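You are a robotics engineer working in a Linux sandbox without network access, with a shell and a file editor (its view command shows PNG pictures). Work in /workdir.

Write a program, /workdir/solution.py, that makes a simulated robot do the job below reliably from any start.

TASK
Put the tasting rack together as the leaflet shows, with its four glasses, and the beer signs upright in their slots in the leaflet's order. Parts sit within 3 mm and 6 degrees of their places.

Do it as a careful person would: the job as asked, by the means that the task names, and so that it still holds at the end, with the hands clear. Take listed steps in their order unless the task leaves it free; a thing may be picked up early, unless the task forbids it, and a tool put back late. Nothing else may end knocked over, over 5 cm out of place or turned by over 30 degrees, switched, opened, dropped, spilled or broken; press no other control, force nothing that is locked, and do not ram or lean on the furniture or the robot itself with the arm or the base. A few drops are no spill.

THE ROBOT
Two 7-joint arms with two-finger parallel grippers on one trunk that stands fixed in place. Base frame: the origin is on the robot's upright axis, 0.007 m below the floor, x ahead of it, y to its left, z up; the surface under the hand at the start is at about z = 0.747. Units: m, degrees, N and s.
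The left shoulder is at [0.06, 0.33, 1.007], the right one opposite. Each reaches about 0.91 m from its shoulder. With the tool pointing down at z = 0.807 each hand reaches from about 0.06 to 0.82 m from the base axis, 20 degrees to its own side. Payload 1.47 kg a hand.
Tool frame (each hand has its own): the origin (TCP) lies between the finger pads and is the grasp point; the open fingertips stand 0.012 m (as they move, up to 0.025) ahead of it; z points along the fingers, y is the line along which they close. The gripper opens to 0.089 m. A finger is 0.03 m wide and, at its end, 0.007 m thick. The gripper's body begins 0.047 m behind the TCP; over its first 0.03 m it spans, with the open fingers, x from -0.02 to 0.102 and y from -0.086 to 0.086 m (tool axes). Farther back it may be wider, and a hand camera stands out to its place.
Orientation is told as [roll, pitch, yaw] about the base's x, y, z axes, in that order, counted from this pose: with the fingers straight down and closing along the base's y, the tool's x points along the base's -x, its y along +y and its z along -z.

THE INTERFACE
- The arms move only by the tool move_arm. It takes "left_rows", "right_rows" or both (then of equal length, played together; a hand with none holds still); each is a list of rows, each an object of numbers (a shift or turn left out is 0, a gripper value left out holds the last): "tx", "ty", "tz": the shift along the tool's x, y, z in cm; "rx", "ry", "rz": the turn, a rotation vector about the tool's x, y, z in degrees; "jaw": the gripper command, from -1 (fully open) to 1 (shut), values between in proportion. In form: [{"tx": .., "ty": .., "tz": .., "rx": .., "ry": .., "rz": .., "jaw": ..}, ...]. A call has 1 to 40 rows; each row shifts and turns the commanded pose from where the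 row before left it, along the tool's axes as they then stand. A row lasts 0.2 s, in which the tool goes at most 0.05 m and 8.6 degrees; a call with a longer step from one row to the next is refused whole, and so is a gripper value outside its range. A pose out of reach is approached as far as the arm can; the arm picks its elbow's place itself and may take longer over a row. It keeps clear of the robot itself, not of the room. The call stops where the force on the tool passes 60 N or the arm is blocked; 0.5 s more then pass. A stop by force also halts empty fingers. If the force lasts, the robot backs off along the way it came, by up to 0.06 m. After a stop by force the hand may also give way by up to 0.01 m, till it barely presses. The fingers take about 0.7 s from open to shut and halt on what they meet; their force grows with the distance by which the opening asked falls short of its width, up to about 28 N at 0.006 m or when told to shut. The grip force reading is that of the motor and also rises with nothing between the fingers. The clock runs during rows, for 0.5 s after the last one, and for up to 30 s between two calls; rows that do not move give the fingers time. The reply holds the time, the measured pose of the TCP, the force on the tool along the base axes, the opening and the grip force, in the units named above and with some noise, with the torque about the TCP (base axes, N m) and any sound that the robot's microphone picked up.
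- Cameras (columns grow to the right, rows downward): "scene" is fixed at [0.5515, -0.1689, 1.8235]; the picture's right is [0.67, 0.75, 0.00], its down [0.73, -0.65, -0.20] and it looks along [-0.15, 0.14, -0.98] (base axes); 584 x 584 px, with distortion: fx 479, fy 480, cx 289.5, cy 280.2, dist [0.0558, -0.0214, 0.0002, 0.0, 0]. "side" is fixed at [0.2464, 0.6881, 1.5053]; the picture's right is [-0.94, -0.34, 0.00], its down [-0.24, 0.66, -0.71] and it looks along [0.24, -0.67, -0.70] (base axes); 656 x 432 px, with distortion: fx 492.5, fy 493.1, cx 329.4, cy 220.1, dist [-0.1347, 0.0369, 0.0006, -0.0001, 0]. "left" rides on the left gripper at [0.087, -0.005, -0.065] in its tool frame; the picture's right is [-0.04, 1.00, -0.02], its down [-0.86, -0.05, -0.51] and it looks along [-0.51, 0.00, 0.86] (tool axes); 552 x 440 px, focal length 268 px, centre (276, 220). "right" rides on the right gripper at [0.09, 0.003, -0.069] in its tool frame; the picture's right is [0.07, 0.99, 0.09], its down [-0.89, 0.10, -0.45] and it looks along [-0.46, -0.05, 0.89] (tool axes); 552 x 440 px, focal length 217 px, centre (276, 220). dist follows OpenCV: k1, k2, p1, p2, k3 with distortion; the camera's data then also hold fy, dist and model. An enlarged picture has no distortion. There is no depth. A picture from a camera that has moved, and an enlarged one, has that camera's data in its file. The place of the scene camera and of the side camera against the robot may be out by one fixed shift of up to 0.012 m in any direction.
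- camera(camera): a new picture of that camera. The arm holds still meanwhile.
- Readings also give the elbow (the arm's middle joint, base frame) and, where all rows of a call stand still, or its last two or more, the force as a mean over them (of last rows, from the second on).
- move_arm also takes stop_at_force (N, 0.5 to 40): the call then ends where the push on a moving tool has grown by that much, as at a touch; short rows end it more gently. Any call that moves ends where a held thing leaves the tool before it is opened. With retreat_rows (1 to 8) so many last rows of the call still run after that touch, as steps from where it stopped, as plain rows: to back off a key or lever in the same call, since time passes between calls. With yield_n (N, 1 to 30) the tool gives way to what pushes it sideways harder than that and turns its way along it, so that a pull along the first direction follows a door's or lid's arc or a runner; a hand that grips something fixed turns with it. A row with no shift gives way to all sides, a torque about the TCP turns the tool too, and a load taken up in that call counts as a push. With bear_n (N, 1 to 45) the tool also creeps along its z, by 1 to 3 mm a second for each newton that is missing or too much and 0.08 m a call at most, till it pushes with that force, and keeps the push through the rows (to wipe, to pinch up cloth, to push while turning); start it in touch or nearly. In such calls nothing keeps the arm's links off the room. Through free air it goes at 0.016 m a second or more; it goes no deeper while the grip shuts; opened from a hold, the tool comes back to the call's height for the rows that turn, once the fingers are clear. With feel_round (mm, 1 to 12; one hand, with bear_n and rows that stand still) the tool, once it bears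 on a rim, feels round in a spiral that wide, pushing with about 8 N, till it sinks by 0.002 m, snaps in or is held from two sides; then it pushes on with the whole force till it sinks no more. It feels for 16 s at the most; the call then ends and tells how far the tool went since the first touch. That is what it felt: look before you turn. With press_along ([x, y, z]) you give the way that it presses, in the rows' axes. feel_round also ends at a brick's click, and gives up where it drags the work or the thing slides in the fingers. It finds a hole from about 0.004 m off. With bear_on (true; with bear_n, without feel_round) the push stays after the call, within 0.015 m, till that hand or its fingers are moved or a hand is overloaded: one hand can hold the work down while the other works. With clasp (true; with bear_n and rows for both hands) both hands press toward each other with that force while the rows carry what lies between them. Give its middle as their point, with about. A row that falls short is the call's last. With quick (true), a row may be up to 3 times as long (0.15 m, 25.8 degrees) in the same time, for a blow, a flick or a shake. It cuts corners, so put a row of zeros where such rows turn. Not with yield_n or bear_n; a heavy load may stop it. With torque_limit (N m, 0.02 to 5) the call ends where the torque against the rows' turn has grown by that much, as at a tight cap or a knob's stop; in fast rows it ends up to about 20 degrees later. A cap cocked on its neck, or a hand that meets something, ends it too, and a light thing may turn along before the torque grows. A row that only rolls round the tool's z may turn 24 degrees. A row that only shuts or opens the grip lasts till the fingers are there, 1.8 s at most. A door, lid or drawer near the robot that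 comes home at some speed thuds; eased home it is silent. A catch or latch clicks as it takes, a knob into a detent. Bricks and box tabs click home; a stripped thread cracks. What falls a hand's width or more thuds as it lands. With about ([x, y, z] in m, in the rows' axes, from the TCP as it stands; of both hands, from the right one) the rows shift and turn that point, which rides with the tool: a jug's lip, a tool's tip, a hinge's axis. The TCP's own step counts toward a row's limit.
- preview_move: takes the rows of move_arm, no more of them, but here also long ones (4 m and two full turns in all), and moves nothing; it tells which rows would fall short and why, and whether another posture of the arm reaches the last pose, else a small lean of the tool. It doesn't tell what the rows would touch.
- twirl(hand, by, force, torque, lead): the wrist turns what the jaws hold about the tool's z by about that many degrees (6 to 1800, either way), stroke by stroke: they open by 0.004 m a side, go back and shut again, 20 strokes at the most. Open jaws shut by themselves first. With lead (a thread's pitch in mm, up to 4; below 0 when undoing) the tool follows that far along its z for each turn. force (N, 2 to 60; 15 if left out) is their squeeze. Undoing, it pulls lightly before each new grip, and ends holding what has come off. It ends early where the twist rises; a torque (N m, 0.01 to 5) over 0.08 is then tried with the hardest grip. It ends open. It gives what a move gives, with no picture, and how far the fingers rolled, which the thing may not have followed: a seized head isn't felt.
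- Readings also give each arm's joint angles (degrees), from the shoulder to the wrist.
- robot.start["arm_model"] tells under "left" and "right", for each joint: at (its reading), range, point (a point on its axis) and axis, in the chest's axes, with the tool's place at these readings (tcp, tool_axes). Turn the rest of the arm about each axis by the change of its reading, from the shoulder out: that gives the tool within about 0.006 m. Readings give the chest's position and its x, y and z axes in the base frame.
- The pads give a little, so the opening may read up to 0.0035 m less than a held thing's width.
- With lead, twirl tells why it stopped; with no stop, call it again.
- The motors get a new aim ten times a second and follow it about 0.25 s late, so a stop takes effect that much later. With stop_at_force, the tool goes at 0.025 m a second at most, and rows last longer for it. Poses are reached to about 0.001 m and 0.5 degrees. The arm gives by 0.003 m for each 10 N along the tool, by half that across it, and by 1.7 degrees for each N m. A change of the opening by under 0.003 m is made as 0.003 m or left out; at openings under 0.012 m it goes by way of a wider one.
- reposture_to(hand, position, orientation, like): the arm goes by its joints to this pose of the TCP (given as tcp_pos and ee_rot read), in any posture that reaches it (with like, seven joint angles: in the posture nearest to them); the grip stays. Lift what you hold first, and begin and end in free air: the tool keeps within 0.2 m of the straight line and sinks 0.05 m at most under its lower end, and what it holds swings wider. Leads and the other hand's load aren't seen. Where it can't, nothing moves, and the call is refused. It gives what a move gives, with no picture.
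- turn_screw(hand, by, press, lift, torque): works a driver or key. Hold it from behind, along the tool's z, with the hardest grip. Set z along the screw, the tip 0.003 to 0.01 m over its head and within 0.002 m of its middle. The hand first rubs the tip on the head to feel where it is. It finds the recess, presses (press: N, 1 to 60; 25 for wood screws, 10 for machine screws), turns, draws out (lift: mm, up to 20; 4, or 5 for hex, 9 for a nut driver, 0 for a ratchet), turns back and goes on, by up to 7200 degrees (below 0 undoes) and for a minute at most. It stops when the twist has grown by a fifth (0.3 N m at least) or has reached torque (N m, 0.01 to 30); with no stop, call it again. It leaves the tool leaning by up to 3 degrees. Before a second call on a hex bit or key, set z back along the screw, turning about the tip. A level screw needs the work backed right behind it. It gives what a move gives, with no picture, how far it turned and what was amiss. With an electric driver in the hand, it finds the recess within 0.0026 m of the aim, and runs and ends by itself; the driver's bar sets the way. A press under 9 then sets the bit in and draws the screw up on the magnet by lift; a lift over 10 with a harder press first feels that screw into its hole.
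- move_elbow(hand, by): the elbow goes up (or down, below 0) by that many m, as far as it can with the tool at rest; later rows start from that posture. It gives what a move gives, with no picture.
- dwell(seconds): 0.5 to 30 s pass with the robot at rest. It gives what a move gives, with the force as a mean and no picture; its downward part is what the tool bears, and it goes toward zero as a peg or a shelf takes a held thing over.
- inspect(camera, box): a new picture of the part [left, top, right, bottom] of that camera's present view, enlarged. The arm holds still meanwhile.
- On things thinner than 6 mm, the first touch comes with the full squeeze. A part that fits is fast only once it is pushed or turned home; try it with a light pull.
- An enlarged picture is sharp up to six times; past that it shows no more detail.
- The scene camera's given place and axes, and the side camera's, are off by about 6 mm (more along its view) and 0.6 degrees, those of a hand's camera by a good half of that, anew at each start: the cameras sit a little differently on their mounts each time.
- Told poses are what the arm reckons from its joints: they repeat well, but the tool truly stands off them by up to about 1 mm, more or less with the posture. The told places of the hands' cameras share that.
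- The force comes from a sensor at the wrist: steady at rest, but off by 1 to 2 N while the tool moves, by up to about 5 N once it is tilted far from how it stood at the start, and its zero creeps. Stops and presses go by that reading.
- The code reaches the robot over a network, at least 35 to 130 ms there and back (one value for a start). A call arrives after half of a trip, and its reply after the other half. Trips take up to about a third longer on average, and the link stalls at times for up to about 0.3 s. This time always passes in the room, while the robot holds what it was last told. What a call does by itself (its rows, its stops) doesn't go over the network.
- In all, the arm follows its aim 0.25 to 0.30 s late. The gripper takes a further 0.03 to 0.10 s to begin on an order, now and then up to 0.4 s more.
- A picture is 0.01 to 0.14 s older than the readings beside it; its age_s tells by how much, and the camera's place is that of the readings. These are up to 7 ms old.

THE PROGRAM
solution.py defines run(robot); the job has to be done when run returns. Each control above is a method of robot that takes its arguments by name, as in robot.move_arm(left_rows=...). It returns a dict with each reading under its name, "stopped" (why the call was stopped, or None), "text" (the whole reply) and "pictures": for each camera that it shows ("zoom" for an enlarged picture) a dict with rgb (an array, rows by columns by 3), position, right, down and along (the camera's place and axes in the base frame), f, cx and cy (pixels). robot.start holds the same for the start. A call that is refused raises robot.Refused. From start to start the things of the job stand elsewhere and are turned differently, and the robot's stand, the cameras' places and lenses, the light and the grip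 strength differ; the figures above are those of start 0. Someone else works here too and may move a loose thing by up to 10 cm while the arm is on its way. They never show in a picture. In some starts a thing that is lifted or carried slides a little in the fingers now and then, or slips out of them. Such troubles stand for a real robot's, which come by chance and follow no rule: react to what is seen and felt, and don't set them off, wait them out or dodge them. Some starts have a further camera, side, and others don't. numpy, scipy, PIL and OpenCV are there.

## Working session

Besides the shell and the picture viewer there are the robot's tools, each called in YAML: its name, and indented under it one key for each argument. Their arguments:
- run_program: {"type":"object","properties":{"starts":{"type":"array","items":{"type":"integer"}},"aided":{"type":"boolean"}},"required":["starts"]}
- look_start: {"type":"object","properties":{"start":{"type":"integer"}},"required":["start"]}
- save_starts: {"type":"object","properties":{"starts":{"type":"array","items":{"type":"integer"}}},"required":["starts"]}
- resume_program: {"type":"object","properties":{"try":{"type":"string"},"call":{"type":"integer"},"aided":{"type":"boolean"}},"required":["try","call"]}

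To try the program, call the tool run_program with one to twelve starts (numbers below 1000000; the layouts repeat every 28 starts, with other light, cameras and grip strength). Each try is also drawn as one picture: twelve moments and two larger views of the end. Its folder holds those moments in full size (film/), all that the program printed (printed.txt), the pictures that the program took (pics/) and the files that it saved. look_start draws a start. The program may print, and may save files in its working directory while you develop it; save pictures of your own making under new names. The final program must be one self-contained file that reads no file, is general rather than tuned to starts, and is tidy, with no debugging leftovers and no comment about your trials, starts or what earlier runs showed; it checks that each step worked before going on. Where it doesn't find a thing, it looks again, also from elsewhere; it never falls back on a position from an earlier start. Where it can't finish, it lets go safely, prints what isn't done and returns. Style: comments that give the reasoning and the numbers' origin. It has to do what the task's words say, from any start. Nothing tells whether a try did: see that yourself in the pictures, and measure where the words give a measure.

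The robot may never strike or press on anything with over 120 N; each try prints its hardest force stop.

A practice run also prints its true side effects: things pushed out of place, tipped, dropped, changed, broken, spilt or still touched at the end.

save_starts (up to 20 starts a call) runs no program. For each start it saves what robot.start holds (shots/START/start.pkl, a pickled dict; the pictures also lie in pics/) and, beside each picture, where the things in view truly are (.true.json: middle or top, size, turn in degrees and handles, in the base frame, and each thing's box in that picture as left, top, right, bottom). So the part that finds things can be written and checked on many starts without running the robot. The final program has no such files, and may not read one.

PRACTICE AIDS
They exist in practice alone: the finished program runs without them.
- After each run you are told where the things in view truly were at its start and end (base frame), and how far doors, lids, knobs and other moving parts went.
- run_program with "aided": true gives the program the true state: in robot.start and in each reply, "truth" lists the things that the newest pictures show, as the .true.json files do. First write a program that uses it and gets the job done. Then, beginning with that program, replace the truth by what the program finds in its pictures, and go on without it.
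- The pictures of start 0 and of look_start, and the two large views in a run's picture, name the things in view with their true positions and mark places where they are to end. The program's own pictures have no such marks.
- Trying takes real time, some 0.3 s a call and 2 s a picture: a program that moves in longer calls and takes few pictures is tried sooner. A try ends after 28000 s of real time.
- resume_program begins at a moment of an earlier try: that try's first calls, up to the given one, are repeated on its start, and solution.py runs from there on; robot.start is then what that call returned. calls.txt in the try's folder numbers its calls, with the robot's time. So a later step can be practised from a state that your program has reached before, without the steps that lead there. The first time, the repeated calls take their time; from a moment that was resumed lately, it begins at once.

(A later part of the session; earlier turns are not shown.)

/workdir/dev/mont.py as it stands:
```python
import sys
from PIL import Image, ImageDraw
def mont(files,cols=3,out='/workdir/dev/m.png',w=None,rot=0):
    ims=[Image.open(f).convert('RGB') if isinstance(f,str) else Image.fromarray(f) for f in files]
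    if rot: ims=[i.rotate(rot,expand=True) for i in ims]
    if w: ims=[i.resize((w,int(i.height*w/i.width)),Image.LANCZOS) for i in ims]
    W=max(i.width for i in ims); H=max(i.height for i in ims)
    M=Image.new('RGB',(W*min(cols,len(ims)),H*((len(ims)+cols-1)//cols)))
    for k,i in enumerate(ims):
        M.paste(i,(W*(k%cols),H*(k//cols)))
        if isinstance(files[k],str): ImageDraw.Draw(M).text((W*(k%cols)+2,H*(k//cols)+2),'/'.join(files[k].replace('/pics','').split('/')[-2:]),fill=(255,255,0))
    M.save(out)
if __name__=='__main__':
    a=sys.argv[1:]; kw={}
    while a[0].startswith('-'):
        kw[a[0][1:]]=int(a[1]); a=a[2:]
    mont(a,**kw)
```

```bash
cd /workdir && cat /tmp/t.py; cat dev/lib.py; cat dev/dbg.py; cat dev/drop.py
```

```text
exec(open('/workdir/dev/lib.py').read())
for run in ('20_19','20_0','17_3','17_6','17_7','17_8','17_13','17_18','17_24','17_25'):
    R=[r for r in recs(run) if r['tag']=='holder']; r=R[-1] if run!='20_0' else recs(run)[120]
    J,V,p=restore(r)
    for q in J.parts: q.seat=J.places[q]=Seat(q.T,J.paddle)
    J.follow_holder(V,J.paddle)
    print(run,[int(J.seems_in_place(V,q)) for q in J.parts],[int(100*J.settle(V,q,q.T,CLOSE)) for q in J.parts])
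import glob,pickle,sys,json,time
sys.path.insert(0,'/workdir/dev')
from mont import mont
from summ import truth
from rect import loadpic
for _f in sorted(glob.glob('/workdir/src/[a-z]_*.py')): exec(compile(open(_f).read(),_f,'exec'))
np.set_printoptions(precision=4,suppress=True,linewidth=160)
def draw(view,bodies,others=(),gam=0.7,up=1):
    im=(255*(view.rgb/255.)**gam).astype(np.uint8)
    if up>1: im=cv2.resize(im,None,fx=up,fy=up,interpolation=cv2.INTER_CUBIC)
    for b in bodies:
        e=Edges(view,b,[*bodies,*others],12)
        for p,m in zip(e.pixels,e.matched()):
            q=((p+0.5)*up-0.5)*16
            cv2.circle(im,(int(q[0]),int(q[1])),18,(0,255,0) if m else (255,0,0),-1,cv2.LINE_AA,4)
    return im
def mmdeg(T):
    s=six_of(T); return np.round(np.r_[s[:3]/MM,s[3:]/DEG],2)
def tool_of(r,h): return frame(r[h+'_tcp_pos'],Rotation.from_euler('xyz',r[h+'_ee_rot'],degrees=True).as_matrix())@FINGERS_DOWN
def start_views(s,cams=('left','right','scene')):
    d=pickle.load(open(f'/workdir/shots/{s}/start.pkl','rb')); V=[]
    for c in cams:
        scr=[]
        for h in ('left','right'):
            T=tool_of(d,h); S=np.array(d['arm_model'][h]['point'][0])+d['chest position']
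            scr+=finger_boxes(T,OPEN)+palm_boxes(T)+([] if h==c else camera_boxes(T)+Posture(S,T,np.array(d[h+'_elbow'])).boxes())
        V.append(View(d['pictures'][c],Error(),screens=scr))
    return V
def unpack(p,mounts):
    T=p['told']; pic=dict(rgb=p['rgb'],position=T[:3,3],right=T[:3,0],down=T[:3,1],along=T[:3,2],f=p['focal'][0],fy=p['focal'][1],cx=p['centre'][0]+.5,cy=p['centre'][1]+.5,dist=p['dist'])
    v=View(pic,mounts[p['cam']],Error(p['wobble']),p['screens']); v.cam=p['cam']; return v
class _R: Refused=Exception; start=pickle.load(open('/workdir/shots/0/start.pkl','rb'))
def bodies_of(J): return [J.leaflet,J.paddle,J.block,J.rest,J.rail,*J.uprights,*J.signs,*J.glasses]
def rundir(n): return sorted(glob.glob('/workdir/runs/%03d_*'%int(n) if '_' not in str(n) else '/workdir/runs/%03d_start%s'%(int(n.split('_')[0]),n.split('_')[1])))[0]
def recs(n): return pickle.load(open(rundir(n)+'/rec.pkl','rb'))
def restore(r):
    J=Assembler(_R); B=bodies_of(J); J.size.mm=r['size']; J.leaflet.size.mm=r['lsize']; J.table=r['table']; J.table_z=r['table_z']
    for b,T in zip(B,r['T']): b.T=T
    J.known=[b for b,k in zip(B,r['known']) if k]
    for c,T in r['mounts'].items(): J.rig.mounts[c].T=T
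    V=[unpack(dict(p,rgb=cv2.imdecode(p['rgb'],1)),J.rig.mounts) for p in r['views']]
    return J,V,(B[r['part']] if 'part' in r else None)

import pickle,time,traceback,sys
np.set_printoptions(precision=3,suppress=True,linewidth=200)
LOG=open('log.txt','w'); REC=[]; ST=dict(truth=[],t=0,n=0,J=None)
def log(*a): print('%4d %5.0f'%(ST['n'],ST['t']),*a,file=LOG,flush=True)
def mmdeg(T):
    s=six_of(T); return np.round(np.r_[s[:3]/MM,s[3:]/DEG],1)
def camname(v): return [c for c,m in ST['J'].rig.mounts.items() if m is v.mount][0]
def pack(v):
    if 'pack' not in v._derived: v._derived['pack']=cv2.imencode('.png',v.rgb)[1]
    return dict(rgb=v._derived['pack'],told=v.told,focal=v.focal,centre=v.centre,dist=v.distortion,cam=camname(v),wobble=v.wobble.T,screens=v.screens)
class Spy:
    def __init__(s,r): s._r=r; s.start=r.start; s.Refused=r.Refused
    def __getattr__(s,n):
        f=getattr(s._r,n)
        def g(**k):
            ST['n']+=1; r=f(**k)
            if 'time' in r: ST['t']=r['time']; ST['last']=r
            if r.get('truth') and n in('camera','inspect'): ST['truth']=[t for t in ST['truth'] if ST.get('tn')==ST['n']-1]+r['truth']; ST['tn']=ST['n']
            return r
        return g
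def edge(a):
    J=ST['J']
    if J.table is None: return 0
    l=apply(inverse(J.table[0]),a.posture.centres[2:]); return -(np.maximum(l[:,0]-J.table[1][0],np.abs(l[:,1])-J.table[1][1])+a.posture.radii[2:]).max()/MM
_f=Arm.follow
def follow(self,poses,width=None,**o):
    r=_f(self,poses,width,**o); p=Posture(self.shoulder,self.tool); L=ST['last']
    log('   ',self.side[0],len(poses),np.round(self.tool[:3,3],4),'e',mmdeg(inverse(poses[-1])@self.tool)[:3],'w%.1f'%(self.width/MM),'F',self.force,'M',L[self.side+'_wrist_torque'],'spin %.0f'%(p.spin/DEG),'elb %.0f'%((self.posture.elbow-p.elbow)[1]*self.outward/MM),'edge %.0f'%edge(self),'j3 %.0f'%self.joints[2],'gap %.0f'%(self.posture.gap(self.other.posture)/MM),o or '',(r or '')[:70],[l for l in L['text'].split('\n') if 'sound' in l or 'heard' in l] or '')
    return r
Arm.follow=follow
def bodies_of(J): return [J.leaflet,J.paddle,J.block,J.rest,J.rail,*J.uprights,*J.signs,*J.glasses]
def snap(tag,views,**k):
    J=ST['J']; B=bodies_of(J)
    REC.append(dict(tag=tag,n=ST['n'],views=[pack(v) for v in views],T=[b.T for b in B],known=[b in J.known for b in B],mounts={c:m.T for c,m in J.rig.mounts.items()},size=J.size.mm,lsize=J.leaflet.size.mm,table=J.table,table_z=J.table_z,truth=ST['truth'],**{a:(B.index(b) if isinstance(b,Body) else b) for a,b in k.items()}))
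def terr(b):
    c=b.corners(); c=(c.min(0)+c.max(0))/2
    T=[t for t in ST['truth'] if t['name'].endswith(b.name)]
    return min((np.round((c-t['centre'])/MM,1) for t in T),key=norm) if T else ''
def wrapm(cls,name,pre=None,post=None):
    f=getattr(cls,name)
    def g(self,*a,**k):
        c=pre(self,*a,**k) if pre else None
        r=f(self,*a,**k)
        if post: post(self,c,r,*a,**k)
        return r
    setattr(cls,name,g)
def sup(J,views,b): return [(camname(v)[0],'%.2f/%d'%support([v],b,J.known)) for v in views]
def pre_m(J,views,part,*loose): snap('measure',views,part=part,prior=loose); return part.T
wrapm(Assembler,'measure',pre_m,lambda J,T,r,views,part,*a: log('  measure#%d'%(len(REC)-1),part.name,mmdeg(inverse(T)@part.T),sup(J,views,part),terr(part)))
def pre_h(J,views,h): snap('holder',views,part=h); return h.T
wrapm(Assembler,'follow_holder',pre_h,lambda J,T,r,views,h: log('  '+h.name+'#%d'%(len(REC)-1),mmdeg(inverse(T)@h.T)[[0,1,5]],sup(J,views,h),[mmdeg(v.wobble.T)[:3] for v in views]))
wrapm(Planner,'first_leg',None,lambda P,c,r,seat: log('PLAN',P.part.name,'%.2f'%r.cost,r.arm.side,'w%.0f'%(r.grasp.width/MM),r.grasp.kind,np.round(r.grasp.T[:3,3]/MM),'from',r.source[:3,3],'to',r.seat.T[:3,3],r.seat.holder and r.seat.holder.name,'RELAY'*int(norm(r.seat.T[:3,3]-seat.T[:3,3])>0.002)))
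wrapm(Assembler,'inspect',None,lambda J,c,r,part,seat: log('SITS',part.name,mmdeg(inverse(seat.T)@part.T),bool(part.seat)))
wrapm(Arm,'reposture',None,lambda a,c,r,q: log('    repost',a.side[0],q,a.joints,a.tool[:3,3]))
def pre_c(J,views,p,g):
    if ST.get('fp'): p.T=g; snap('guess',views,part=p)
wrapm(Surveyor,'confirm',pre_c,lambda J,c,r,views,p,g: ST.get('fp') and log('   guess#%d'%(len(REC)-1),'%.2f'%r,p.T[:3,3],np.round(p.T[2,:3],2),''.join(camname(v)[0] for v in views),terr(p)))
wrapm(Surveyor,'find_part',lambda J,*a:ST.update(fp=1),lambda J,c,r,p,*a:(ST.update(fp=0),r and log('FOUND',p.name,p.T[:3,3],np.round(p.T[2,:3],1),terr(p))))
wrapm(Surveyor,'resting_guesses',lambda J,v,p,*a:snap('resting',v,part=p,args=a),lambda J,c,r,v,p,*a:log('resting#%d'%(len(REC)-1),a[0],len(r)))
wrapm(Surveyor,'find_fallen',lambda J,v,p,*a:(snap('fallen',v,part=p,args=a),log('fallen#%d'%(len(REC)-1),a[1])))
for n in ('find_holder','find_glasses','first_look'):
    wrapm(Surveyor,n,lambda J,v,*a,n=n,**k:snap(n,v,**({'part':a[0],'args':a[1:]} if a else {})),lambda J,c,r,v,*a,n=n,**k: log(n+'#%d'%(len(REC)-1),r,len(v),(a[0].name,a[0].T[:3,3],'lean %.0f'%(lean_of(a[0].T)/DEG),sup(J,v,a[0]),terr(a[0])) if a else ''))
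wrapm(Surveyor,'read_leaflet',None,lambda J,c,r,*a: log('leaflet',a,None if r is None else np.round(r).tolist()))
wrapm(Surveyor,'sign_colours',None,lambda J,c,r,*a: log('colours',None if r is None else np.round(r).tolist()))
_ds=drawn_signs
def drawn_signs(v,l): snap('leaflet',[v]); return _ds(v,l)
_lh=lettering_height
def lettering_height(v,s,b): snap('lettering',[v],part=s); r=_lh(v,s,b); log('lettering#%d'%(len(REC)-1),r); return r
wrapm(Surveyor,'gauge_cameras',None,lambda J,c,r: log('gauged',r,len(J.gauged),'size %.4f z %.4f'%(J.size.mm/MM,J.table_z),'wob',np.max([np.abs(mmdeg(v.wobble.T)) for v in J.gauged],0)))
wrapm(Mover,'__init__',lambda J,r: ST.update(J=J))
wrapm(Assembler,'review',None,lambda J,c,r: log('review',r))
wrapm(Mishap,'__init__',lambda m,*a: log('MISHAP',*a))
def verdict(robot):
    J=ST['J']; TR={}
    for c in ('scene','left','right'):
        for t in robot.camera(camera=c).get('truth') or []: TR[t['name'],tuple(t['centre'])]=t
    TR=list(TR.values()); P=[t for t in TR if 'paddle' in t['name']]
    if not P: return 'no truth'
    mm=J.size.mm; yaw=yaw_of(J.paddle.T); U=[t['centre'] for t in TR if 'upright' in t['name']]
    if len(U)==2: yaw+=wrap(np.arctan2(*np.subtract(*U)[1::-1])-yaw,np.pi)
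    F=flat([*P[0]['centre'][:2],P[0]['foot_top_z'][1]],yaw)@shift(x=-41*mm)
    if len(U)==2:
        d=apply(inverse(F),np.mean(U,0))-np.array([0,RACK_Y,21])*mm
        if norm(d)<0.003: F=F@shift(*d[:2])
    want={'upright':[(x,RACK_Y,21) for x in(-MORTISE_X,MORTISE_X)],'rail':[(0,RACK_Y,48.1)],'sign':[(x,SLOT_Y,12.4) for x in STATIONS],'glass':[(x,RACK_Y,47.3) for x in STATIONS]}
    out=[]; order=''; ok=abs(wrap(yaw/DEG-P[0]['yaw'],180))<2
    for n,W in want.items():
        C=[t for t in TR if t['name'].endswith(n)]; e=[]
        for w in W:
            if not C: e.append(999); continue
            d=[norm(apply(inverse(F),t['centre'])-np.array(w)*mm)/MM for t in C]; t=C[int(np.argmin(d))]
            e.append(round(min(d),1)); ok&=t['tilt']<=5
            if n=='sign': order+=t['name'][0]+('/%d'%t['tilt'] if t['tilt'] else '')
        out.append(n[0]+str(e)); ok&=max(e)<3
    return ('OK ' if ok else 'BAD ')+order+' '+' '.join(out).replace('np.float64','')
_run=run
def run(robot):
    t0=time.process_time()
    try: _run(Spy(robot))
    except Exception as e:
        log(traceback.format_exc()); print('CRASH',repr(e))
    log('cpu',time.process_time()-t0)
    pickle.dump(REC,open('rec.pkl','wb'))
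    v=verdict(robot); log('VERDICT',v); print(v)

# practice only: open the fingers once during the first carry of each chosen part
DROPS=dict(upright=0,rail=1,sign=0,glass=3)
DROPPED=set()
_roam=Mover.roam
def roam(J,arm,path,width):
    p=arm.load
    if p is None or p in DROPPED or DROPS[p.name]<=0 or len(path)<6: return _roam(J,arm,path,width)
    DROPPED.add(p); DROPS[p.name]-=1
    rng=np.random.default_rng(int(abs(arm.tool[0,3])*1e5)+ST['n'])
    k=int(rng.integers(2,min(len(path),10))); path=path+[path[-1]]*3; rows=[]
    for i,pose in enumerate(path[:min(k+3,40)]):
        step=six_of(inverse(arm.command)@pose)*np.repeat([100,1/DEG],3); rows.append(dict(zip(ROW_KEYS,step.tolist()))); arm.command=pose
    for r in rows[-3:]: r['jaw']=float(np.clip(1-2*(arm.width+0.02)/OPEN,-1,1))
    arm.update(arm.robot.move_arm(**{arm.side+'_rows':rows})); arm.load=None; arm.command=arm.tool
    log('DROP',p.name,k,'of',len(path)-3,p.T[:3,3])
    raise Mishap('dropped on purpose')
Mover.roam=roam
_ia=Assembler.install_all
def install_all(J,places):
    places=list(places)
    try: _ia(J,places)
    except Mishap:
        if places[0][0].name!='sign' or DROPS['glass']<=0: raise
    if places[0][0].name=='sign' and DROPS['glass']<=0: raise Mishap('end of the drop test')
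Assembler.install_all=install_all
wrapm(Assembler,'install',None,lambda J,c,r,p,*a,**k: log('INSTALLED',p.name,r))
```

```bash
cd /workdir && cat src/a_geom.py src/b_shapes.py src/c_fit.py
```

```text
import collections
import contextlib
import copy
import itertools

import cv2
import numpy as np
from scipy.spatial.transform import Rotation

MM = 0.001
DEG = np.pi / 180
X, Y, Z = np.eye(3)


# ---------------------------------------------------------------------------
# Frames (4 x 4 matrices; metres and radians throughout)
# ---------------------------------------------------------------------------

def frame(position=(0, 0, 0), rotation=None):
    T = np.eye(4)
    T[:3, 3] = position
    if rotation is not None:
        T[:3, :3] = rotation
    return T


def shift(x=0.0, y=0.0, z=0.0):
    return frame((x, y, z))


def turn(vector):
    return frame(rotation=Rotation.from_rotvec(vector).as_matrix())


def flat(position, yaw):
    """A level frame at this position."""
    return frame(position) @ turn(Z * yaw)


def nudge(six):
    """The frame of a shift (first three) and a rotation vector (last three)."""
    return frame(six[:3]) @ turn(six[3:])


def six_of(T):
    return np.r_[T[:3, 3], Rotation.from_matrix(T[:3, :3]).as_rotvec()]


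def inverse(T):
    return frame(-T[:3, :3].T @ T[:3, 3], T[:3, :3].T)


def apply(T, points):
    return np.asarray(points) @ T[:3, :3].T + T[:3, 3]


def yaw_of(T):
    return np.arctan2(T[1, 0], T[0, 0])


def lean_of(T):
    """The angle between a frame's z and the vertical."""
    return np.arccos(np.clip(T[2, 2], -1, 1))


def wrap(angle, period=2 * np.pi):
    return (angle + period / 2) % period - period / 2


def norm(v):
    return np.linalg.norm(v, axis=-1)


def unit(v):
    return v / np.maximum(norm(v), 1e-12)[..., None]


def dot(a, b):
    return (a * b).sum(-1)


def ring(centre, radius):
    """Twelve points on a level circle."""
    return np.array([apply(flat(centre, degrees * DEG), X * radius) for degrees in range(0, 360, 30)])


def best_of(scored):
    """The tuple with the highest first item."""
    return max(scored, key=lambda item: item[0])


def spread(x, y, z, rx, ry, rz):
    """Standard deviations of a pose along and about its own axes, given in mm and degrees."""
    return np.array([x * MM, y * MM, z * MM, rx * DEG, ry * DEG, rz * DEG])


# ---------------------------------------------------------------------------
# The kit's shapes
# ---------------------------------------------------------------------------
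# Proportions in mm for a kit whose rail is 340 mm long, measured in enlarged
# pictures. All parts of a kit share one size factor, which is found by looking.

BOARD = (340.0, 113.1, 18.4)        # the paddle without its handle
HANDLE = (82.0, 35.0)
MORTISE = (13.6, 32.0)
MORTISE_X, RACK_Y = 150.4, 20.6     # the uprights' places on the board
SLOT = (48.8, 6.45)
SLOT_Y = -37.0
STATIONS = (102.0, 34.0, -34.0, -102.0)   # slots and glass holes, from the handle on
RAIL = (339.6, 59.7, 12.2)
RAIL_MORTISE = (13.6, 32.0)
HOLE_RADIUS = 24.9
UPRIGHT = (60.0, 12.3, 42.0)        # between its shoulders
TENON = (30.6, 13.0)                # width and length, the same at both ends
SIGN = (47.5, 5.2, 43.4)
SIGN_DEPTH = 9.3                    # how deep a sign stands in a slot
GLASS = (20.2, 27.1, 94.6)          # radius at the foot and at the rim, height
GLASS_WALL = 2.1
BLOCK = (148.5, 202.4, 18.4)
STOCK = [(46.4, y, 90) for y in (-51.5, 51.5)] + [(-36.0, y, 0) for y in (-81, -27, 27, 81)]   # its slots
BEVEL = 1.2
SHEET = (448.0, 320.0)              # the leaflet, which has a size factor of its own
SHEET_LEAN = 60 * DEG
PANEL = ((-140.0, 85.0), (-5.0, 165.0))   # the part of the sheet in which the finished rack is drawn
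DRAWING = [(-103, 57), (8, 33), (13, 40), (37, 34), (43, 38), (43, 46), (21, 50), (22, 58), (17, 61), (21, 73),
           (-90, 97), (-97, 84), (-93, 77), (-103, 62)]   # the outline of that drawing's wooden parts
DRAWN_SIGNS = np.linspace((-12, 51), (-78, 66), 4)        # the middles of its signs, from the handle on

TAPS = np.linspace(-0.4, 0.4, 5)    # where a piece of edge is sampled, along its length


class Shape:
    """A thing's form, in nominal mm. A box is its middle and its half size."""

    def __init__(self):
        self.lines, self.rings = [], []                 # its sharp edges
        self.solids = []                                # boxes that hide what is behind them
        self.keep_out = []                              # further boxes that a hand must not enter
        self.patterned = []                             # boxes that show more edges than the shape has
        self._pieces = {}

    def line(self, a, b, normals, widths, bevel=0.0):
        """An edge between two faces, with their outward normals and their widths."""
        self.lines.append((np.array(a, float), np.array(b, float), np.array(normals, float), widths, bevel))

    def box(self, centre, size, bevel=0.0, without=None):
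        """A solid box; the edges round the face whose normal is `without` are left out."""
        centre, half = np.array(centre, float), np.array(size) / 2
        self.solids.append((centre, half))
        for k in range(3):
            i, j = (k + 1) % 3, (k + 2) % 3
            for si, sj in itertools.product((-1, 1), repeat=2):
                normals = np.eye(3)[[i, j]] * [[si], [sj]]
                if without is not None and (normals @ without).max() > 0.5:
                    continue
                middle, along = centre + normals.sum(0) * half, np.eye(3)[k] * half
                self.line(middle - along, middle + along, normals, (size[j], size[i]), bevel)

    def pocket(self, x, y, size, depth):
        """The rim of a rectangular hole in the face z = 0."""
        for k, side in itertools.product((0, 1), (-1, 1)):
            out, along = np.eye(3)[k] * side, np.eye(3)[1 - k] * size[1 - k] / 2
            middle = np.array([x, y, 0]) + out * size[k] / 2
            self.line(middle - along, middle + along, (Z, -out), (10.0, depth))

    def pieces(self, length, eye):
        """The edges cut into pieces: sample points, face normals, face widths, bevel, the edge's number."""
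        if length not in self._pieces:
            parts = [cut_line(*line, length) for line in self.lines]
            parts += [cut_ring(*circle, length) for circle in self.rings]
            self._pieces[length] = joined(parts)
        return self._pieces[length]


def joined(parts):
    numbers = np.repeat(np.arange(len(parts)), [len(part[0]) for part in parts])
    return [np.concatenate(column) for column in zip(*parts)] + [numbers]


def cut_line(a, b, normals, widths, bevel, length):
    trim = unit(b - a) * max(bevel, 0.1 * length)       # corners are blurred or rounded
    a, b = a + trim, b - trim
    n = max(1, int(round(norm(b - a) / length)))
    t = (np.arange(n)[:, None] + 0.5 + TAPS) / n
    return (a + t[..., None] * (b - a), np.tile(normals, (n, 1, 1)),
            np.tile(np.array(widths, float), (n, 1)), np.full(n, bevel))


def cut_ring(centre, radius, up, outward, widths, length):
    """A level circle between a flat face (normal `up` * z) and a wall (`outward` = 1 or -1)."""
    n = max(12, int(round(2 * np.pi * radius / length)))
    angle = (np.arange(n)[:, None] + TAPS) * 2 * np.pi / n
    radial = np.stack([np.cos(angle), np.sin(angle), 0 * angle], -1)
    normals = np.stack([np.tile(Z * up, (n, 1)), outward * radial[:, 2]], 1)
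    return centre + radius * radial, normals, np.tile(np.array(widths, float), (n, 1)), np.zeros(n)


class GlassShape(Shape):
    """A see-through cone, origin under its foot. Its outline depends on the eye's place."""

    def __init__(self):
        super().__init__()
        foot, rim, height = GLASS
        self.keep_out = [(Z * height / 2, np.array([a * rim, b * rim, height / 2])) for a, b in ((1, 0.6), (0.6, 1))]
        self.patterned = self.keep_out
        # For rough searches it has 12 facets, whose upper and lower edges show from every side.
        for degrees in range(0, 360, 30):
            before, out, after, following = (turn(Z * (degrees + k) * DEG)[:3, 0] for k in (-15, 0, 15, 30))
            self.line(out * foot, out * rim + Z * height, (before, after), (0, 0))
            for radius, z in ((foot, 0.0), (rim, height)):
                self.line(out * radius + Z * z, following * radius + Z * z, (Z, -Z), (0, 0))

    def pieces(self, length, eye):
        foot, rim, height = GLASS
        wide = (99.0, 99.0)
        parts = [cut_ring(Z * height, rim, 1, 1, wide, length),
                 cut_ring(Z * height, rim - GLASS_WALL, 1, -1, wide, length)]
        slope = (rim - foot) / height
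        grazing = (foot + slope * eye[2]) / max(norm(eye[:2]), 1e-6)
        if grazing < 0.97:
            base = cut_ring(Z * 0.0, foot, -1, 1, wide, length)
            base[1][:, 1] = unit(base[1][:, 1] - slope * Z)
            parts.append(base)
            for side in (-1, 1):
                angle = np.arctan2(eye[1], eye[0]) + side * np.arccos(max(grazing, -1))
                out = np.array([np.cos(angle), np.sin(angle), 0])
                parts.append(cut_line(out * foot, out * rim + Z * height,
                                      np.array([unit(eye), -unit(eye)]), wide, 0.0, length))
        return joined(parts)


def paddle_shape():
    """Origin in the middle of the board's top, x toward the handle, the slots at -y."""
    shape = Shape()
    shape.box((0, 0, -BOARD[2] / 2), BOARD)
    handle = np.array([(BOARD[0] + HANDLE[0]) / 2, 0, -BOARD[2] / 2]), np.array([*HANDLE, BOARD[2] + 2]) / 2
    shape.solids.append(handle)
    shape.patterned = [handle]
    for x in (-MORTISE_X, MORTISE_X):
        shape.pocket(x, RACK_Y, MORTISE, TENON[1])
    for x in STATIONS:
        shape.pocket(x, SLOT_Y, SLOT, SIGN_DEPTH)
    return shape


def rail_shape():
    """Origin in the middle of its top, x along it."""
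    shape = Shape()
    shape.box((0, 0, -RAIL[2] / 2), RAIL)
    for x in (-MORTISE_X, MORTISE_X):
        shape.pocket(x, 0, RAIL_MORTISE, RAIL[2])
    shape.rings = [(X * x, HOLE_RADIUS, 1, -1, (10.0, RAIL[2])) for x in STATIONS]
    return shape


def upright_shape():
    """Origin between its lower shoulders, y through its thickness."""
    shape = Shape()
    tenon = (TENON[0], UPRIGHT[1], TENON[1])
    shape.box((0, 0, UPRIGHT[2] / 2), UPRIGHT, BEVEL)
    whole, shape.lines = shape.lines, []
    for a, b, *faces in whole:
        if a[0] == b[0]:
            shape.line(a, b, *faces)
        else:                                           # the tenons are flush with the faces
            shoulder = X * (UPRIGHT[0] - TENON[0]) / 2
            shape.line(a, a + shoulder, *faces)
            shape.line(b - shoulder, b, *faces)
    shape.box((0, 0, UPRIGHT[2] + TENON[1] / 2), tenon, BEVEL, without=-Z)
    shape.box((0, 0, -TENON[1] / 2), tenon, BEVEL, without=Z)
    return shape


def sign_shape():
    """Origin where it leaves its slot, y through its thickness."""
    shape = Shape()
    shape.box((0, 0, SIGN[2] / 2 - SIGN_DEPTH), SIGN, BEVEL)
    shape.patterned = shape.solids
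    return shape


def block_shape():
    """Origin in the middle of its top; the uprights stand at +x, the signs at -x."""
    shape = Shape()
    shape.box((0, 0, -BLOCK[2] / 2), BLOCK)
    for x, y, degrees in STOCK:
        shape.pocket(x, y, MORTISE if degrees else SLOT, SIGN_DEPTH)
    return shape


def leaflet_shape():
    """Origin in the middle of the sheet's lower edge, x to its right, y up it."""
    shape = Shape()
    shape.box((0, SHEET[1] / 2, -1), (*SHEET, 2))
    shape.patterned = shape.solids
    shape.keep_out = [(np.array([0, SHEET[1] / 2, -60]), np.array([SHEET[0] / 2 + 5, SHEET[1] / 2 + 5, 63]))]
    return shape


# ---------------------------------------------------------------------------
# Pictures, and fitting shapes to their edges
# ---------------------------------------------------------------------------

class Pose:
    """A frame that a fit may change."""

    def __init__(self, T=None):
        self.T = np.eye(4) if T is None else T


class Error(Pose):
    """A small correction of a told pose; a fit expects it to be nil."""


class Size:
    """Metres for each mm of the nominal shapes."""

    def __init__(self, unit_length=MM):
        self.mm = unit_length


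class Body(Pose):
    SEEN = np.ones(6)           # the shifts and turns that show in a picture

    def __init__(self, name, shape, size, T=None):
        super().__init__(T)
        self.name, self.shape, self.size = name, shape, size

    def placed(self, boxes, T):
        return [(T @ frame(centre * self.size.mm), half * self.size.mm) for centre, half in boxes]

    def solids(self):
        return self.placed(self.shape.solids, self.T)

    def bulk(self, T=None):
        return self.placed(self.shape.solids + self.shape.keep_out, self.T if T is None else T)

    def corners(self, T=None):
        signs = np.array(list(itertools.product((-1, 1), repeat=3)))
        return np.concatenate([apply(box, signs * half) for box, half in self.bulk(T)])

    def at(self, x=0.0, y=0.0, z=0.0, degrees=0.0):
        """A frame on the body, given in nominal mm."""
        return self.T @ flat(np.array([x, y, z]) * self.size.mm, degrees * DEG)


def solids_of(bodies):
    return [box for body in bodies for box in body.solids()]


class View:
    """A picture. `mount` corrects its camera's told place, `wobble` this picture's alone."""

    def __init__(self, picture, mount, wobble=None, screens=()):
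        self.rgb = np.ascontiguousarray(picture["rgb"])
        self.smooth = cv2.GaussianBlur(self.rgb.astype(np.float32), (0, 0), 0.7)
        self.told = frame(picture["position"], Rotation.from_matrix(
            np.array([picture[k] for k in ("right", "down", "along")]).T).as_matrix())
        self.focal = np.array([picture["f"], picture.get("fy", picture["f"])], float)
        # The told centre counts from the picture's corner, arrays from the first pixel's middle.
        self.centre = np.array([picture["cx"], picture["cy"]], float) - 0.5
        self.distortion = picture.get("dist")
        self.extent = np.array(self.rgb.shape[1::-1])
        self.mount, self.wobble = mount, wobble or Error()
        self.screens = list(screens)                    # boxes round the robot's own parts
        self._derived = {}

    @property
    def T(self):
        return self.told @ self.mount.T @ self.wobble.T

    def project(self, points):
        """Pixels of base-frame points; far outside for those that the lens cannot see."""
        local = apply(inverse(self.T), points)
        unseen = local[..., 2] < 0.01
        ray = local[..., :2] / np.maximum(local[..., 2:], 0.01)
        if self.distortion is not None:
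            k1, k2, p1, p2, k3 = self.distortion
            x, y, r2 = ray[..., 0], ray[..., 1], dot(ray, ray)
            unseen = unseen | (r2 > 1.2)                # the polynomial folds back out there
            ray = ray * (1 + r2 * (k1 + r2 * (k2 + r2 * k3)))[..., None] + np.stack(
                [2 * p1 * x * y + p2 * (r2 + 2 * x * x), p1 * (r2 + 2 * y * y) + 2 * p2 * x * y], -1)
        return np.where(unseen[..., None], -1e4, ray * self.focal + self.centre)

    def shows(self, pixels, margin=0.0):
        return ((pixels >= margin) & (pixels <= self.extent - 1 - margin)).all(-1)

    def colours(self, pixels):
        grid = pixels.reshape(len(pixels), -1, 2).astype(np.float32)
        found = cv2.remap(self.smooth, grid, None, cv2.INTER_LINEAR, borderMode=cv2.BORDER_REPLICATE)
        return found.reshape(*pixels.shape[:-1], 3)

    def clear(self):
        """The pixels that the robot does not cover."""
        if "clear" not in self._derived:
            grid = np.stack(np.meshgrid(*(np.arange(2, n, 4) for n in self.extent)), -1)
            far = apply(self.T, 2 * np.dstack([(grid - self.centre) / self.focal, np.ones(grid.shape[:2])]))
            covered = hidden(far.reshape(-1, 3), self.T[:3, 3], self.screens).reshape(grid.shape[:2])
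            covered = cv2.dilate(covered.astype(np.uint8), np.ones((3, 3)))
            self._derived["clear"] = cv2.resize(covered, self.rgb.shape[1::-1]) == 0
        return self._derived["clear"]

    def edge_field(self):
        """For 12 directions of the normal: toward 1 on such an edge, below 0 on one across it."""
        if "edges" not in self._derived:
            soft = cv2.GaussianBlur(self.smooth, (0, 0), 0.8)
            soft -= cv2.GaussianBlur(soft, (0, 0), 6)   # shadows and stains have no sharp edges
            dx, dy = (cv2.Sobel(soft, -1, *order) for order in ((1, 0), (0, 1)))
            slope = np.array([norm(dx * np.cos(a) + dy * np.sin(a)) for a in np.arange(12) * np.pi / 12], np.float32)
            slope = slope ** 2 / (slope ** 2 + (3 * np.median(slope[:, ::3, ::3])) ** 2 + 1e-6)
            self._derived["edges"] = (slope - np.roll(slope, 6, 0)).astype(np.float16)
        return self._derived["edges"]

    def sharp_field(self):
        """For 12 directions of the normal: toward 1 on a sharp edge that runs so, else toward 0."""
        def slopes(blur):
            dx, dy = (cv2.Sobel(cv2.GaussianBlur(self.smooth, (0, 0), blur), -1, *order) for order in ((1, 0), (0, 1)))
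            return np.array([norm(dx * np.cos(a) + dy * np.sin(a)) for a in np.arange(12) * np.pi / 12], np.float32)

        if "sharp" not in self._derived:
            fine = slopes(0.9)
            sharp = np.maximum(fine - slopes(4), 0)     # shadows and stains are as steep when blurred
            sharp = sharp ** 2 / (sharp ** 2 + (3 * np.median(fine[:, ::3, ::3])) ** 2 + 1e-6)
            self._derived["sharp"] = (sharp * (fine / (fine.max(0) + 1e-6)) ** 8).astype(np.float16)
        return self._derived["sharp"]


def hidden(points, eye, boxes):
    """Which points have one of the boxes (frame, half size) between them and the eye."""
    result = np.zeros(len(points), bool)
    for T, half in boxes:
        back = inverse(T)
        start = apply(back, points)
        way = apply(back, eye) - start + 1e-12
        inner = half - 0.45 * MM                        # so that a box does not hide its own edges
        low, high = (-inner - start) / way, (inner - start) / way
        enter = np.minimum(low, high).max(1)
        leave = np.maximum(low, high).min(1)
        result |= (enter < leave) & (leave > 0) & (enter < 1)
    return result


def outline(view, body, others=(), piece=12):
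    """A body's edges as this picture should show them, in pieces about `piece` pixels long.

    Returns each piece's middle (body frame), its sample pixels, its normal in the picture,
    how many pixels off the true edge may lie, and the number of pieces on its edge.
    """
    mm, eye = body.size.mm, view.T[:3, 3]
    local_eye = apply(inverse(body.T), eye) / mm
    length = 2 ** (np.clip(round(2 * np.log2(piece * norm(local_eye) / view.focal[0])), 0, 8) / 2)
    taps, normals, widths, bevel, edge = body.shape.pieces(length, local_eye)
    sight, per_mm = unit(local_eye - taps[:, 2]), view.focal[0] / norm(local_eye - taps[:, 2])
    facing = dot(normals, sight[:, None])
    # A face seen almost edge-on has its two edges too near each other to be told apart.
    across = facing * widths * per_mm[:, None]
    keep = (across > 3).any(1) & ~((across > 0.7) & (across <= 3)).any(1)
    # A rounded edge shows where the line of sight grazes it, or else as a soft crease.
    diagonal, crease = normals.sum(1), (facing > 0).all(1)
    graze = unit(np.cross(taps[:, -1] - taps[:, 0], sight))
    graze = np.where(crease[:, None], unit(diagonal), graze * np.sign(dot(graze, diagonal))[:, None])
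    taps = (taps + (bevel[:, None] * (graze - diagonal))[:, None]) * mm
    doubt = np.hypot(0.3, (0.1 + 0.25 * bevel * crease) * per_mm)   # from blur, and from the shape's error
    pixels = view.project(apply(body.T, taps))
    along = pixels[:, -1] - pixels[:, 0]
    keep &= view.shows(pixels, 3).all(1) & (norm(along) > 1.5)
    keep[keep] = ~hidden(apply(body.T, taps[keep, 2]), eye, view.screens + solids_of({body, *others}))
    return (taps[keep, 2], pixels[keep], unit(along[keep, ::-1] * [1, -1]), doubt[keep],
            np.bincount(edge[keep])[edge[keep]])


class Edges:
    """How strongly a picture shows an edge at each offset across each piece of an outline."""

    def __init__(self, view, body, others, reach):
        self.view, self.body, self.reach = view, body, reach
        self.points, pixels, self.normals, self.doubt, fellows = outline(view, body, others)
        self.count = len(self.points)
        self.pixels = pixels[:, 2]
        # Each piece has noise of its own (0.5 pixels), but the doubt is shared by a whole edge,
        # so that a long edge tells little more than a short one.
        self.weight = 1 / (0.5 ** 2 + np.minimum(fellows, 10) * self.doubt ** 2)
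        if not self.count:
            return
        steps = np.arange(-reach - 2, reach + 3)
        grid = pixels[:, :, None] + steps[:, None] * self.normals[:, None, None]
        profile = view.colours(grid).mean(1)
        slope = norm(profile[:, 2:] - profile[:, :-2])
        # Most offsets show no edge, so their slope measures the picture's grain.
        grain = max(np.percentile(slope, 35), 0.5)
        slope *= view.shows(grid[:, 2, 1:-1], 1)
        before, here, after = slope[:, :-2], slope[:, 1:-1], slope[:, 2:]
        peak = (here >= before) & (here > after)
        bend = np.minimum(before - 2 * here + after, -1e-6)
        self.offsets = steps[2:-2] + np.where(peak, (before - after) / (2 * bend), 0)
        excess = np.maximum(here / grain - 1.8, 0) * peak
        self.strength = excess / (excess + 2.5)

    def slopes(self, unknown):
        """Pixels that each piece moves across itself for a unit change of an unknown."""
        to_camera = inverse(self.view.T) @ self.body.T
        seen = apply(to_camera, self.points)
        scaled = self.normals * self.view.focal / seen[:, 2:]
        gradient = np.c_[scaled, -dot(scaled, seen[:, :2]) / seen[:, 2]]
        in_body = gradient @ to_camera[:3, :3]
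        if unknown is self.body:
            return np.c_[in_body, np.cross(self.points, in_body)]
        if unknown is self.view.mount or unknown is self.view.wobble:
            return -np.c_[gradient, np.cross(seen, gradient)]
        if unknown is self.body.size:
            return dot(in_body, self.points)[:, None]
        return np.zeros((self.count, 1 if isinstance(unknown, Size) else 6))

    def matched(self):
        """For each piece, whether the picture has an edge right on it."""
        if not self.count:
            return np.zeros(0, bool)
        return (self.strength * (np.abs(self.offsets) < 0.9 + self.doubt[:, None])).max(1) > 0.2


def support(views, body, others=()):
    """The share of a body's visible edges that the pictures confirm, and their number."""
    found = [Edges(view, body, others, 12) for view in views]
    count = sum(edges.count for edges in found)
    if not count:
        return 0.0, 0
    weight = np.sqrt(np.concatenate([edges.weight for edges in found]))
    return np.concatenate([edges.matched() for edges in found]) @ weight / weight.sum(), count


def best_guess(strength, slopes, weight, origin, reach, rng):
    """Search the whole prior for the step that puts the most pieces on edges.

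    Steps are in standard deviations. A crowd of guesses is scored on blurred edges, and the
    best breed a tighter crowd on sharper ones, so that a near, wrong edge does not trap the fit.
    """
    rows = np.arange(len(strength))
    offsets = np.arange(-reach, reach + 1)
    metric = np.linalg.eigh(slopes.T @ slopes / len(slopes))
    pixels_per_unit = np.sqrt(np.maximum(metric[0], 1e-9))
    crowd = rng.normal(size=(1500, len(origin))) * 1.2 - origin
    crowd[0] = 0
    blur = max(pixels_per_unit.max() / 4, 1.5)
    while True:
        kernel = np.exp(-0.5 * ((offsets[:, None] - offsets) / blur) ** 2)
        # A high power mean acts as a maximum: two edges side by side count no more than one.
        table = np.pad((strength ** 4 @ kernel ** 4) ** 0.25, ((0, 0), (1, 1)))
        index = np.clip(np.rint(crowd @ slopes.T).astype(int) + reach + 1, 0, 2 * reach + 2)
        score = table[rows, index] @ weight / weight.sum() - 0.004 * dot(crowd + origin, crowd + origin)
        best = crowd[np.argsort(-score)[:40]]
        if blur <= 1.0:
            return best[0]
        scatter = np.minimum(0.6 * blur / pixels_per_unit, 0.5)
        young = np.repeat(best, 15, 0)
        crowd = np.r_[best, young + (rng.normal(size=young.shape) * scatter) @ metric[1].T]
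        blur = max(blur * 0.75, 1.0)


def fit(views, bodies, priors, others=(), search=True, rounds=3):
    """Change the unknowns in `priors` (Pose or Size: its spread) till the bodies fit the pictures."""
    rng = np.random.default_rng(0)
    priors = {unknown: np.atleast_1d(sigma) for unknown, sigma in priors.items()}
    sigma = np.concatenate(list(priors.values()))
    free = sigma > 0
    total = np.concatenate([six_of(unknown.T) if isinstance(unknown, Error) else 0 * s
                            for unknown, s in priors.items()])[free] / sigma[free]
    others = [*others, *bodies]

    def measure(reach):
        found = [Edges(view, body, others, reach) for view in views for body in bodies]
        found = [edges for edges in found if edges.count]
        if not found:
            return None
        slopes = np.concatenate([np.hstack([edges.slopes(u) for u in priors]) for edges in found])
        return [(slopes * sigma)[:, free]] + [np.concatenate([getattr(edges, name) for edges in found])
                                              for name in ("strength", "offsets", "weight")]

    for round_number in range(rounds):
        measured = measure(10)
        if measured is None:
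            return
        step = np.zeros(len(total))
        if search and round_number == 0:
            reach = int(np.clip(2.5 * np.percentile(norm(measured[0]), 90), 10, 110))
            slopes, strength, _, weight = measured = measure(reach)
            some = slice(None, None, len(slopes) // 400 + 1)
            step = best_guess(strength[some], slopes[some], np.sqrt(weight[some]), total, reach, rng)
        slopes, strength, offsets, weight = measured
        rows = np.arange(len(strength))
        for window in (3.0, 2.2, 1.6, 1.2, 0.9, 0.9) if round_number < rounds - 1 else (1.2, 0.9, 0.7, 0.7):
            closeness = strength * np.exp(-0.5 * ((offsets - (slopes @ step)[:, None]) / window) ** 2)
            nearest = closeness.argmax(1)
            weighted = slopes.T * closeness[rows, nearest] * weight
            step = np.linalg.solve(weighted @ slopes + np.eye(len(total)),
                                   weighted @ offsets[rows, nearest] - total)
        total += step
        change = np.zeros(len(sigma))
        change[free] = step * sigma[free]
        for unknown, part in zip(priors, np.split(change, np.cumsum([len(s) for s in priors.values()]))):
            if isinstance(unknown, Size):
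                unknown.mm *= 1 + part[0]
            else:
                unknown.T = unknown.T @ nudge(part)
```

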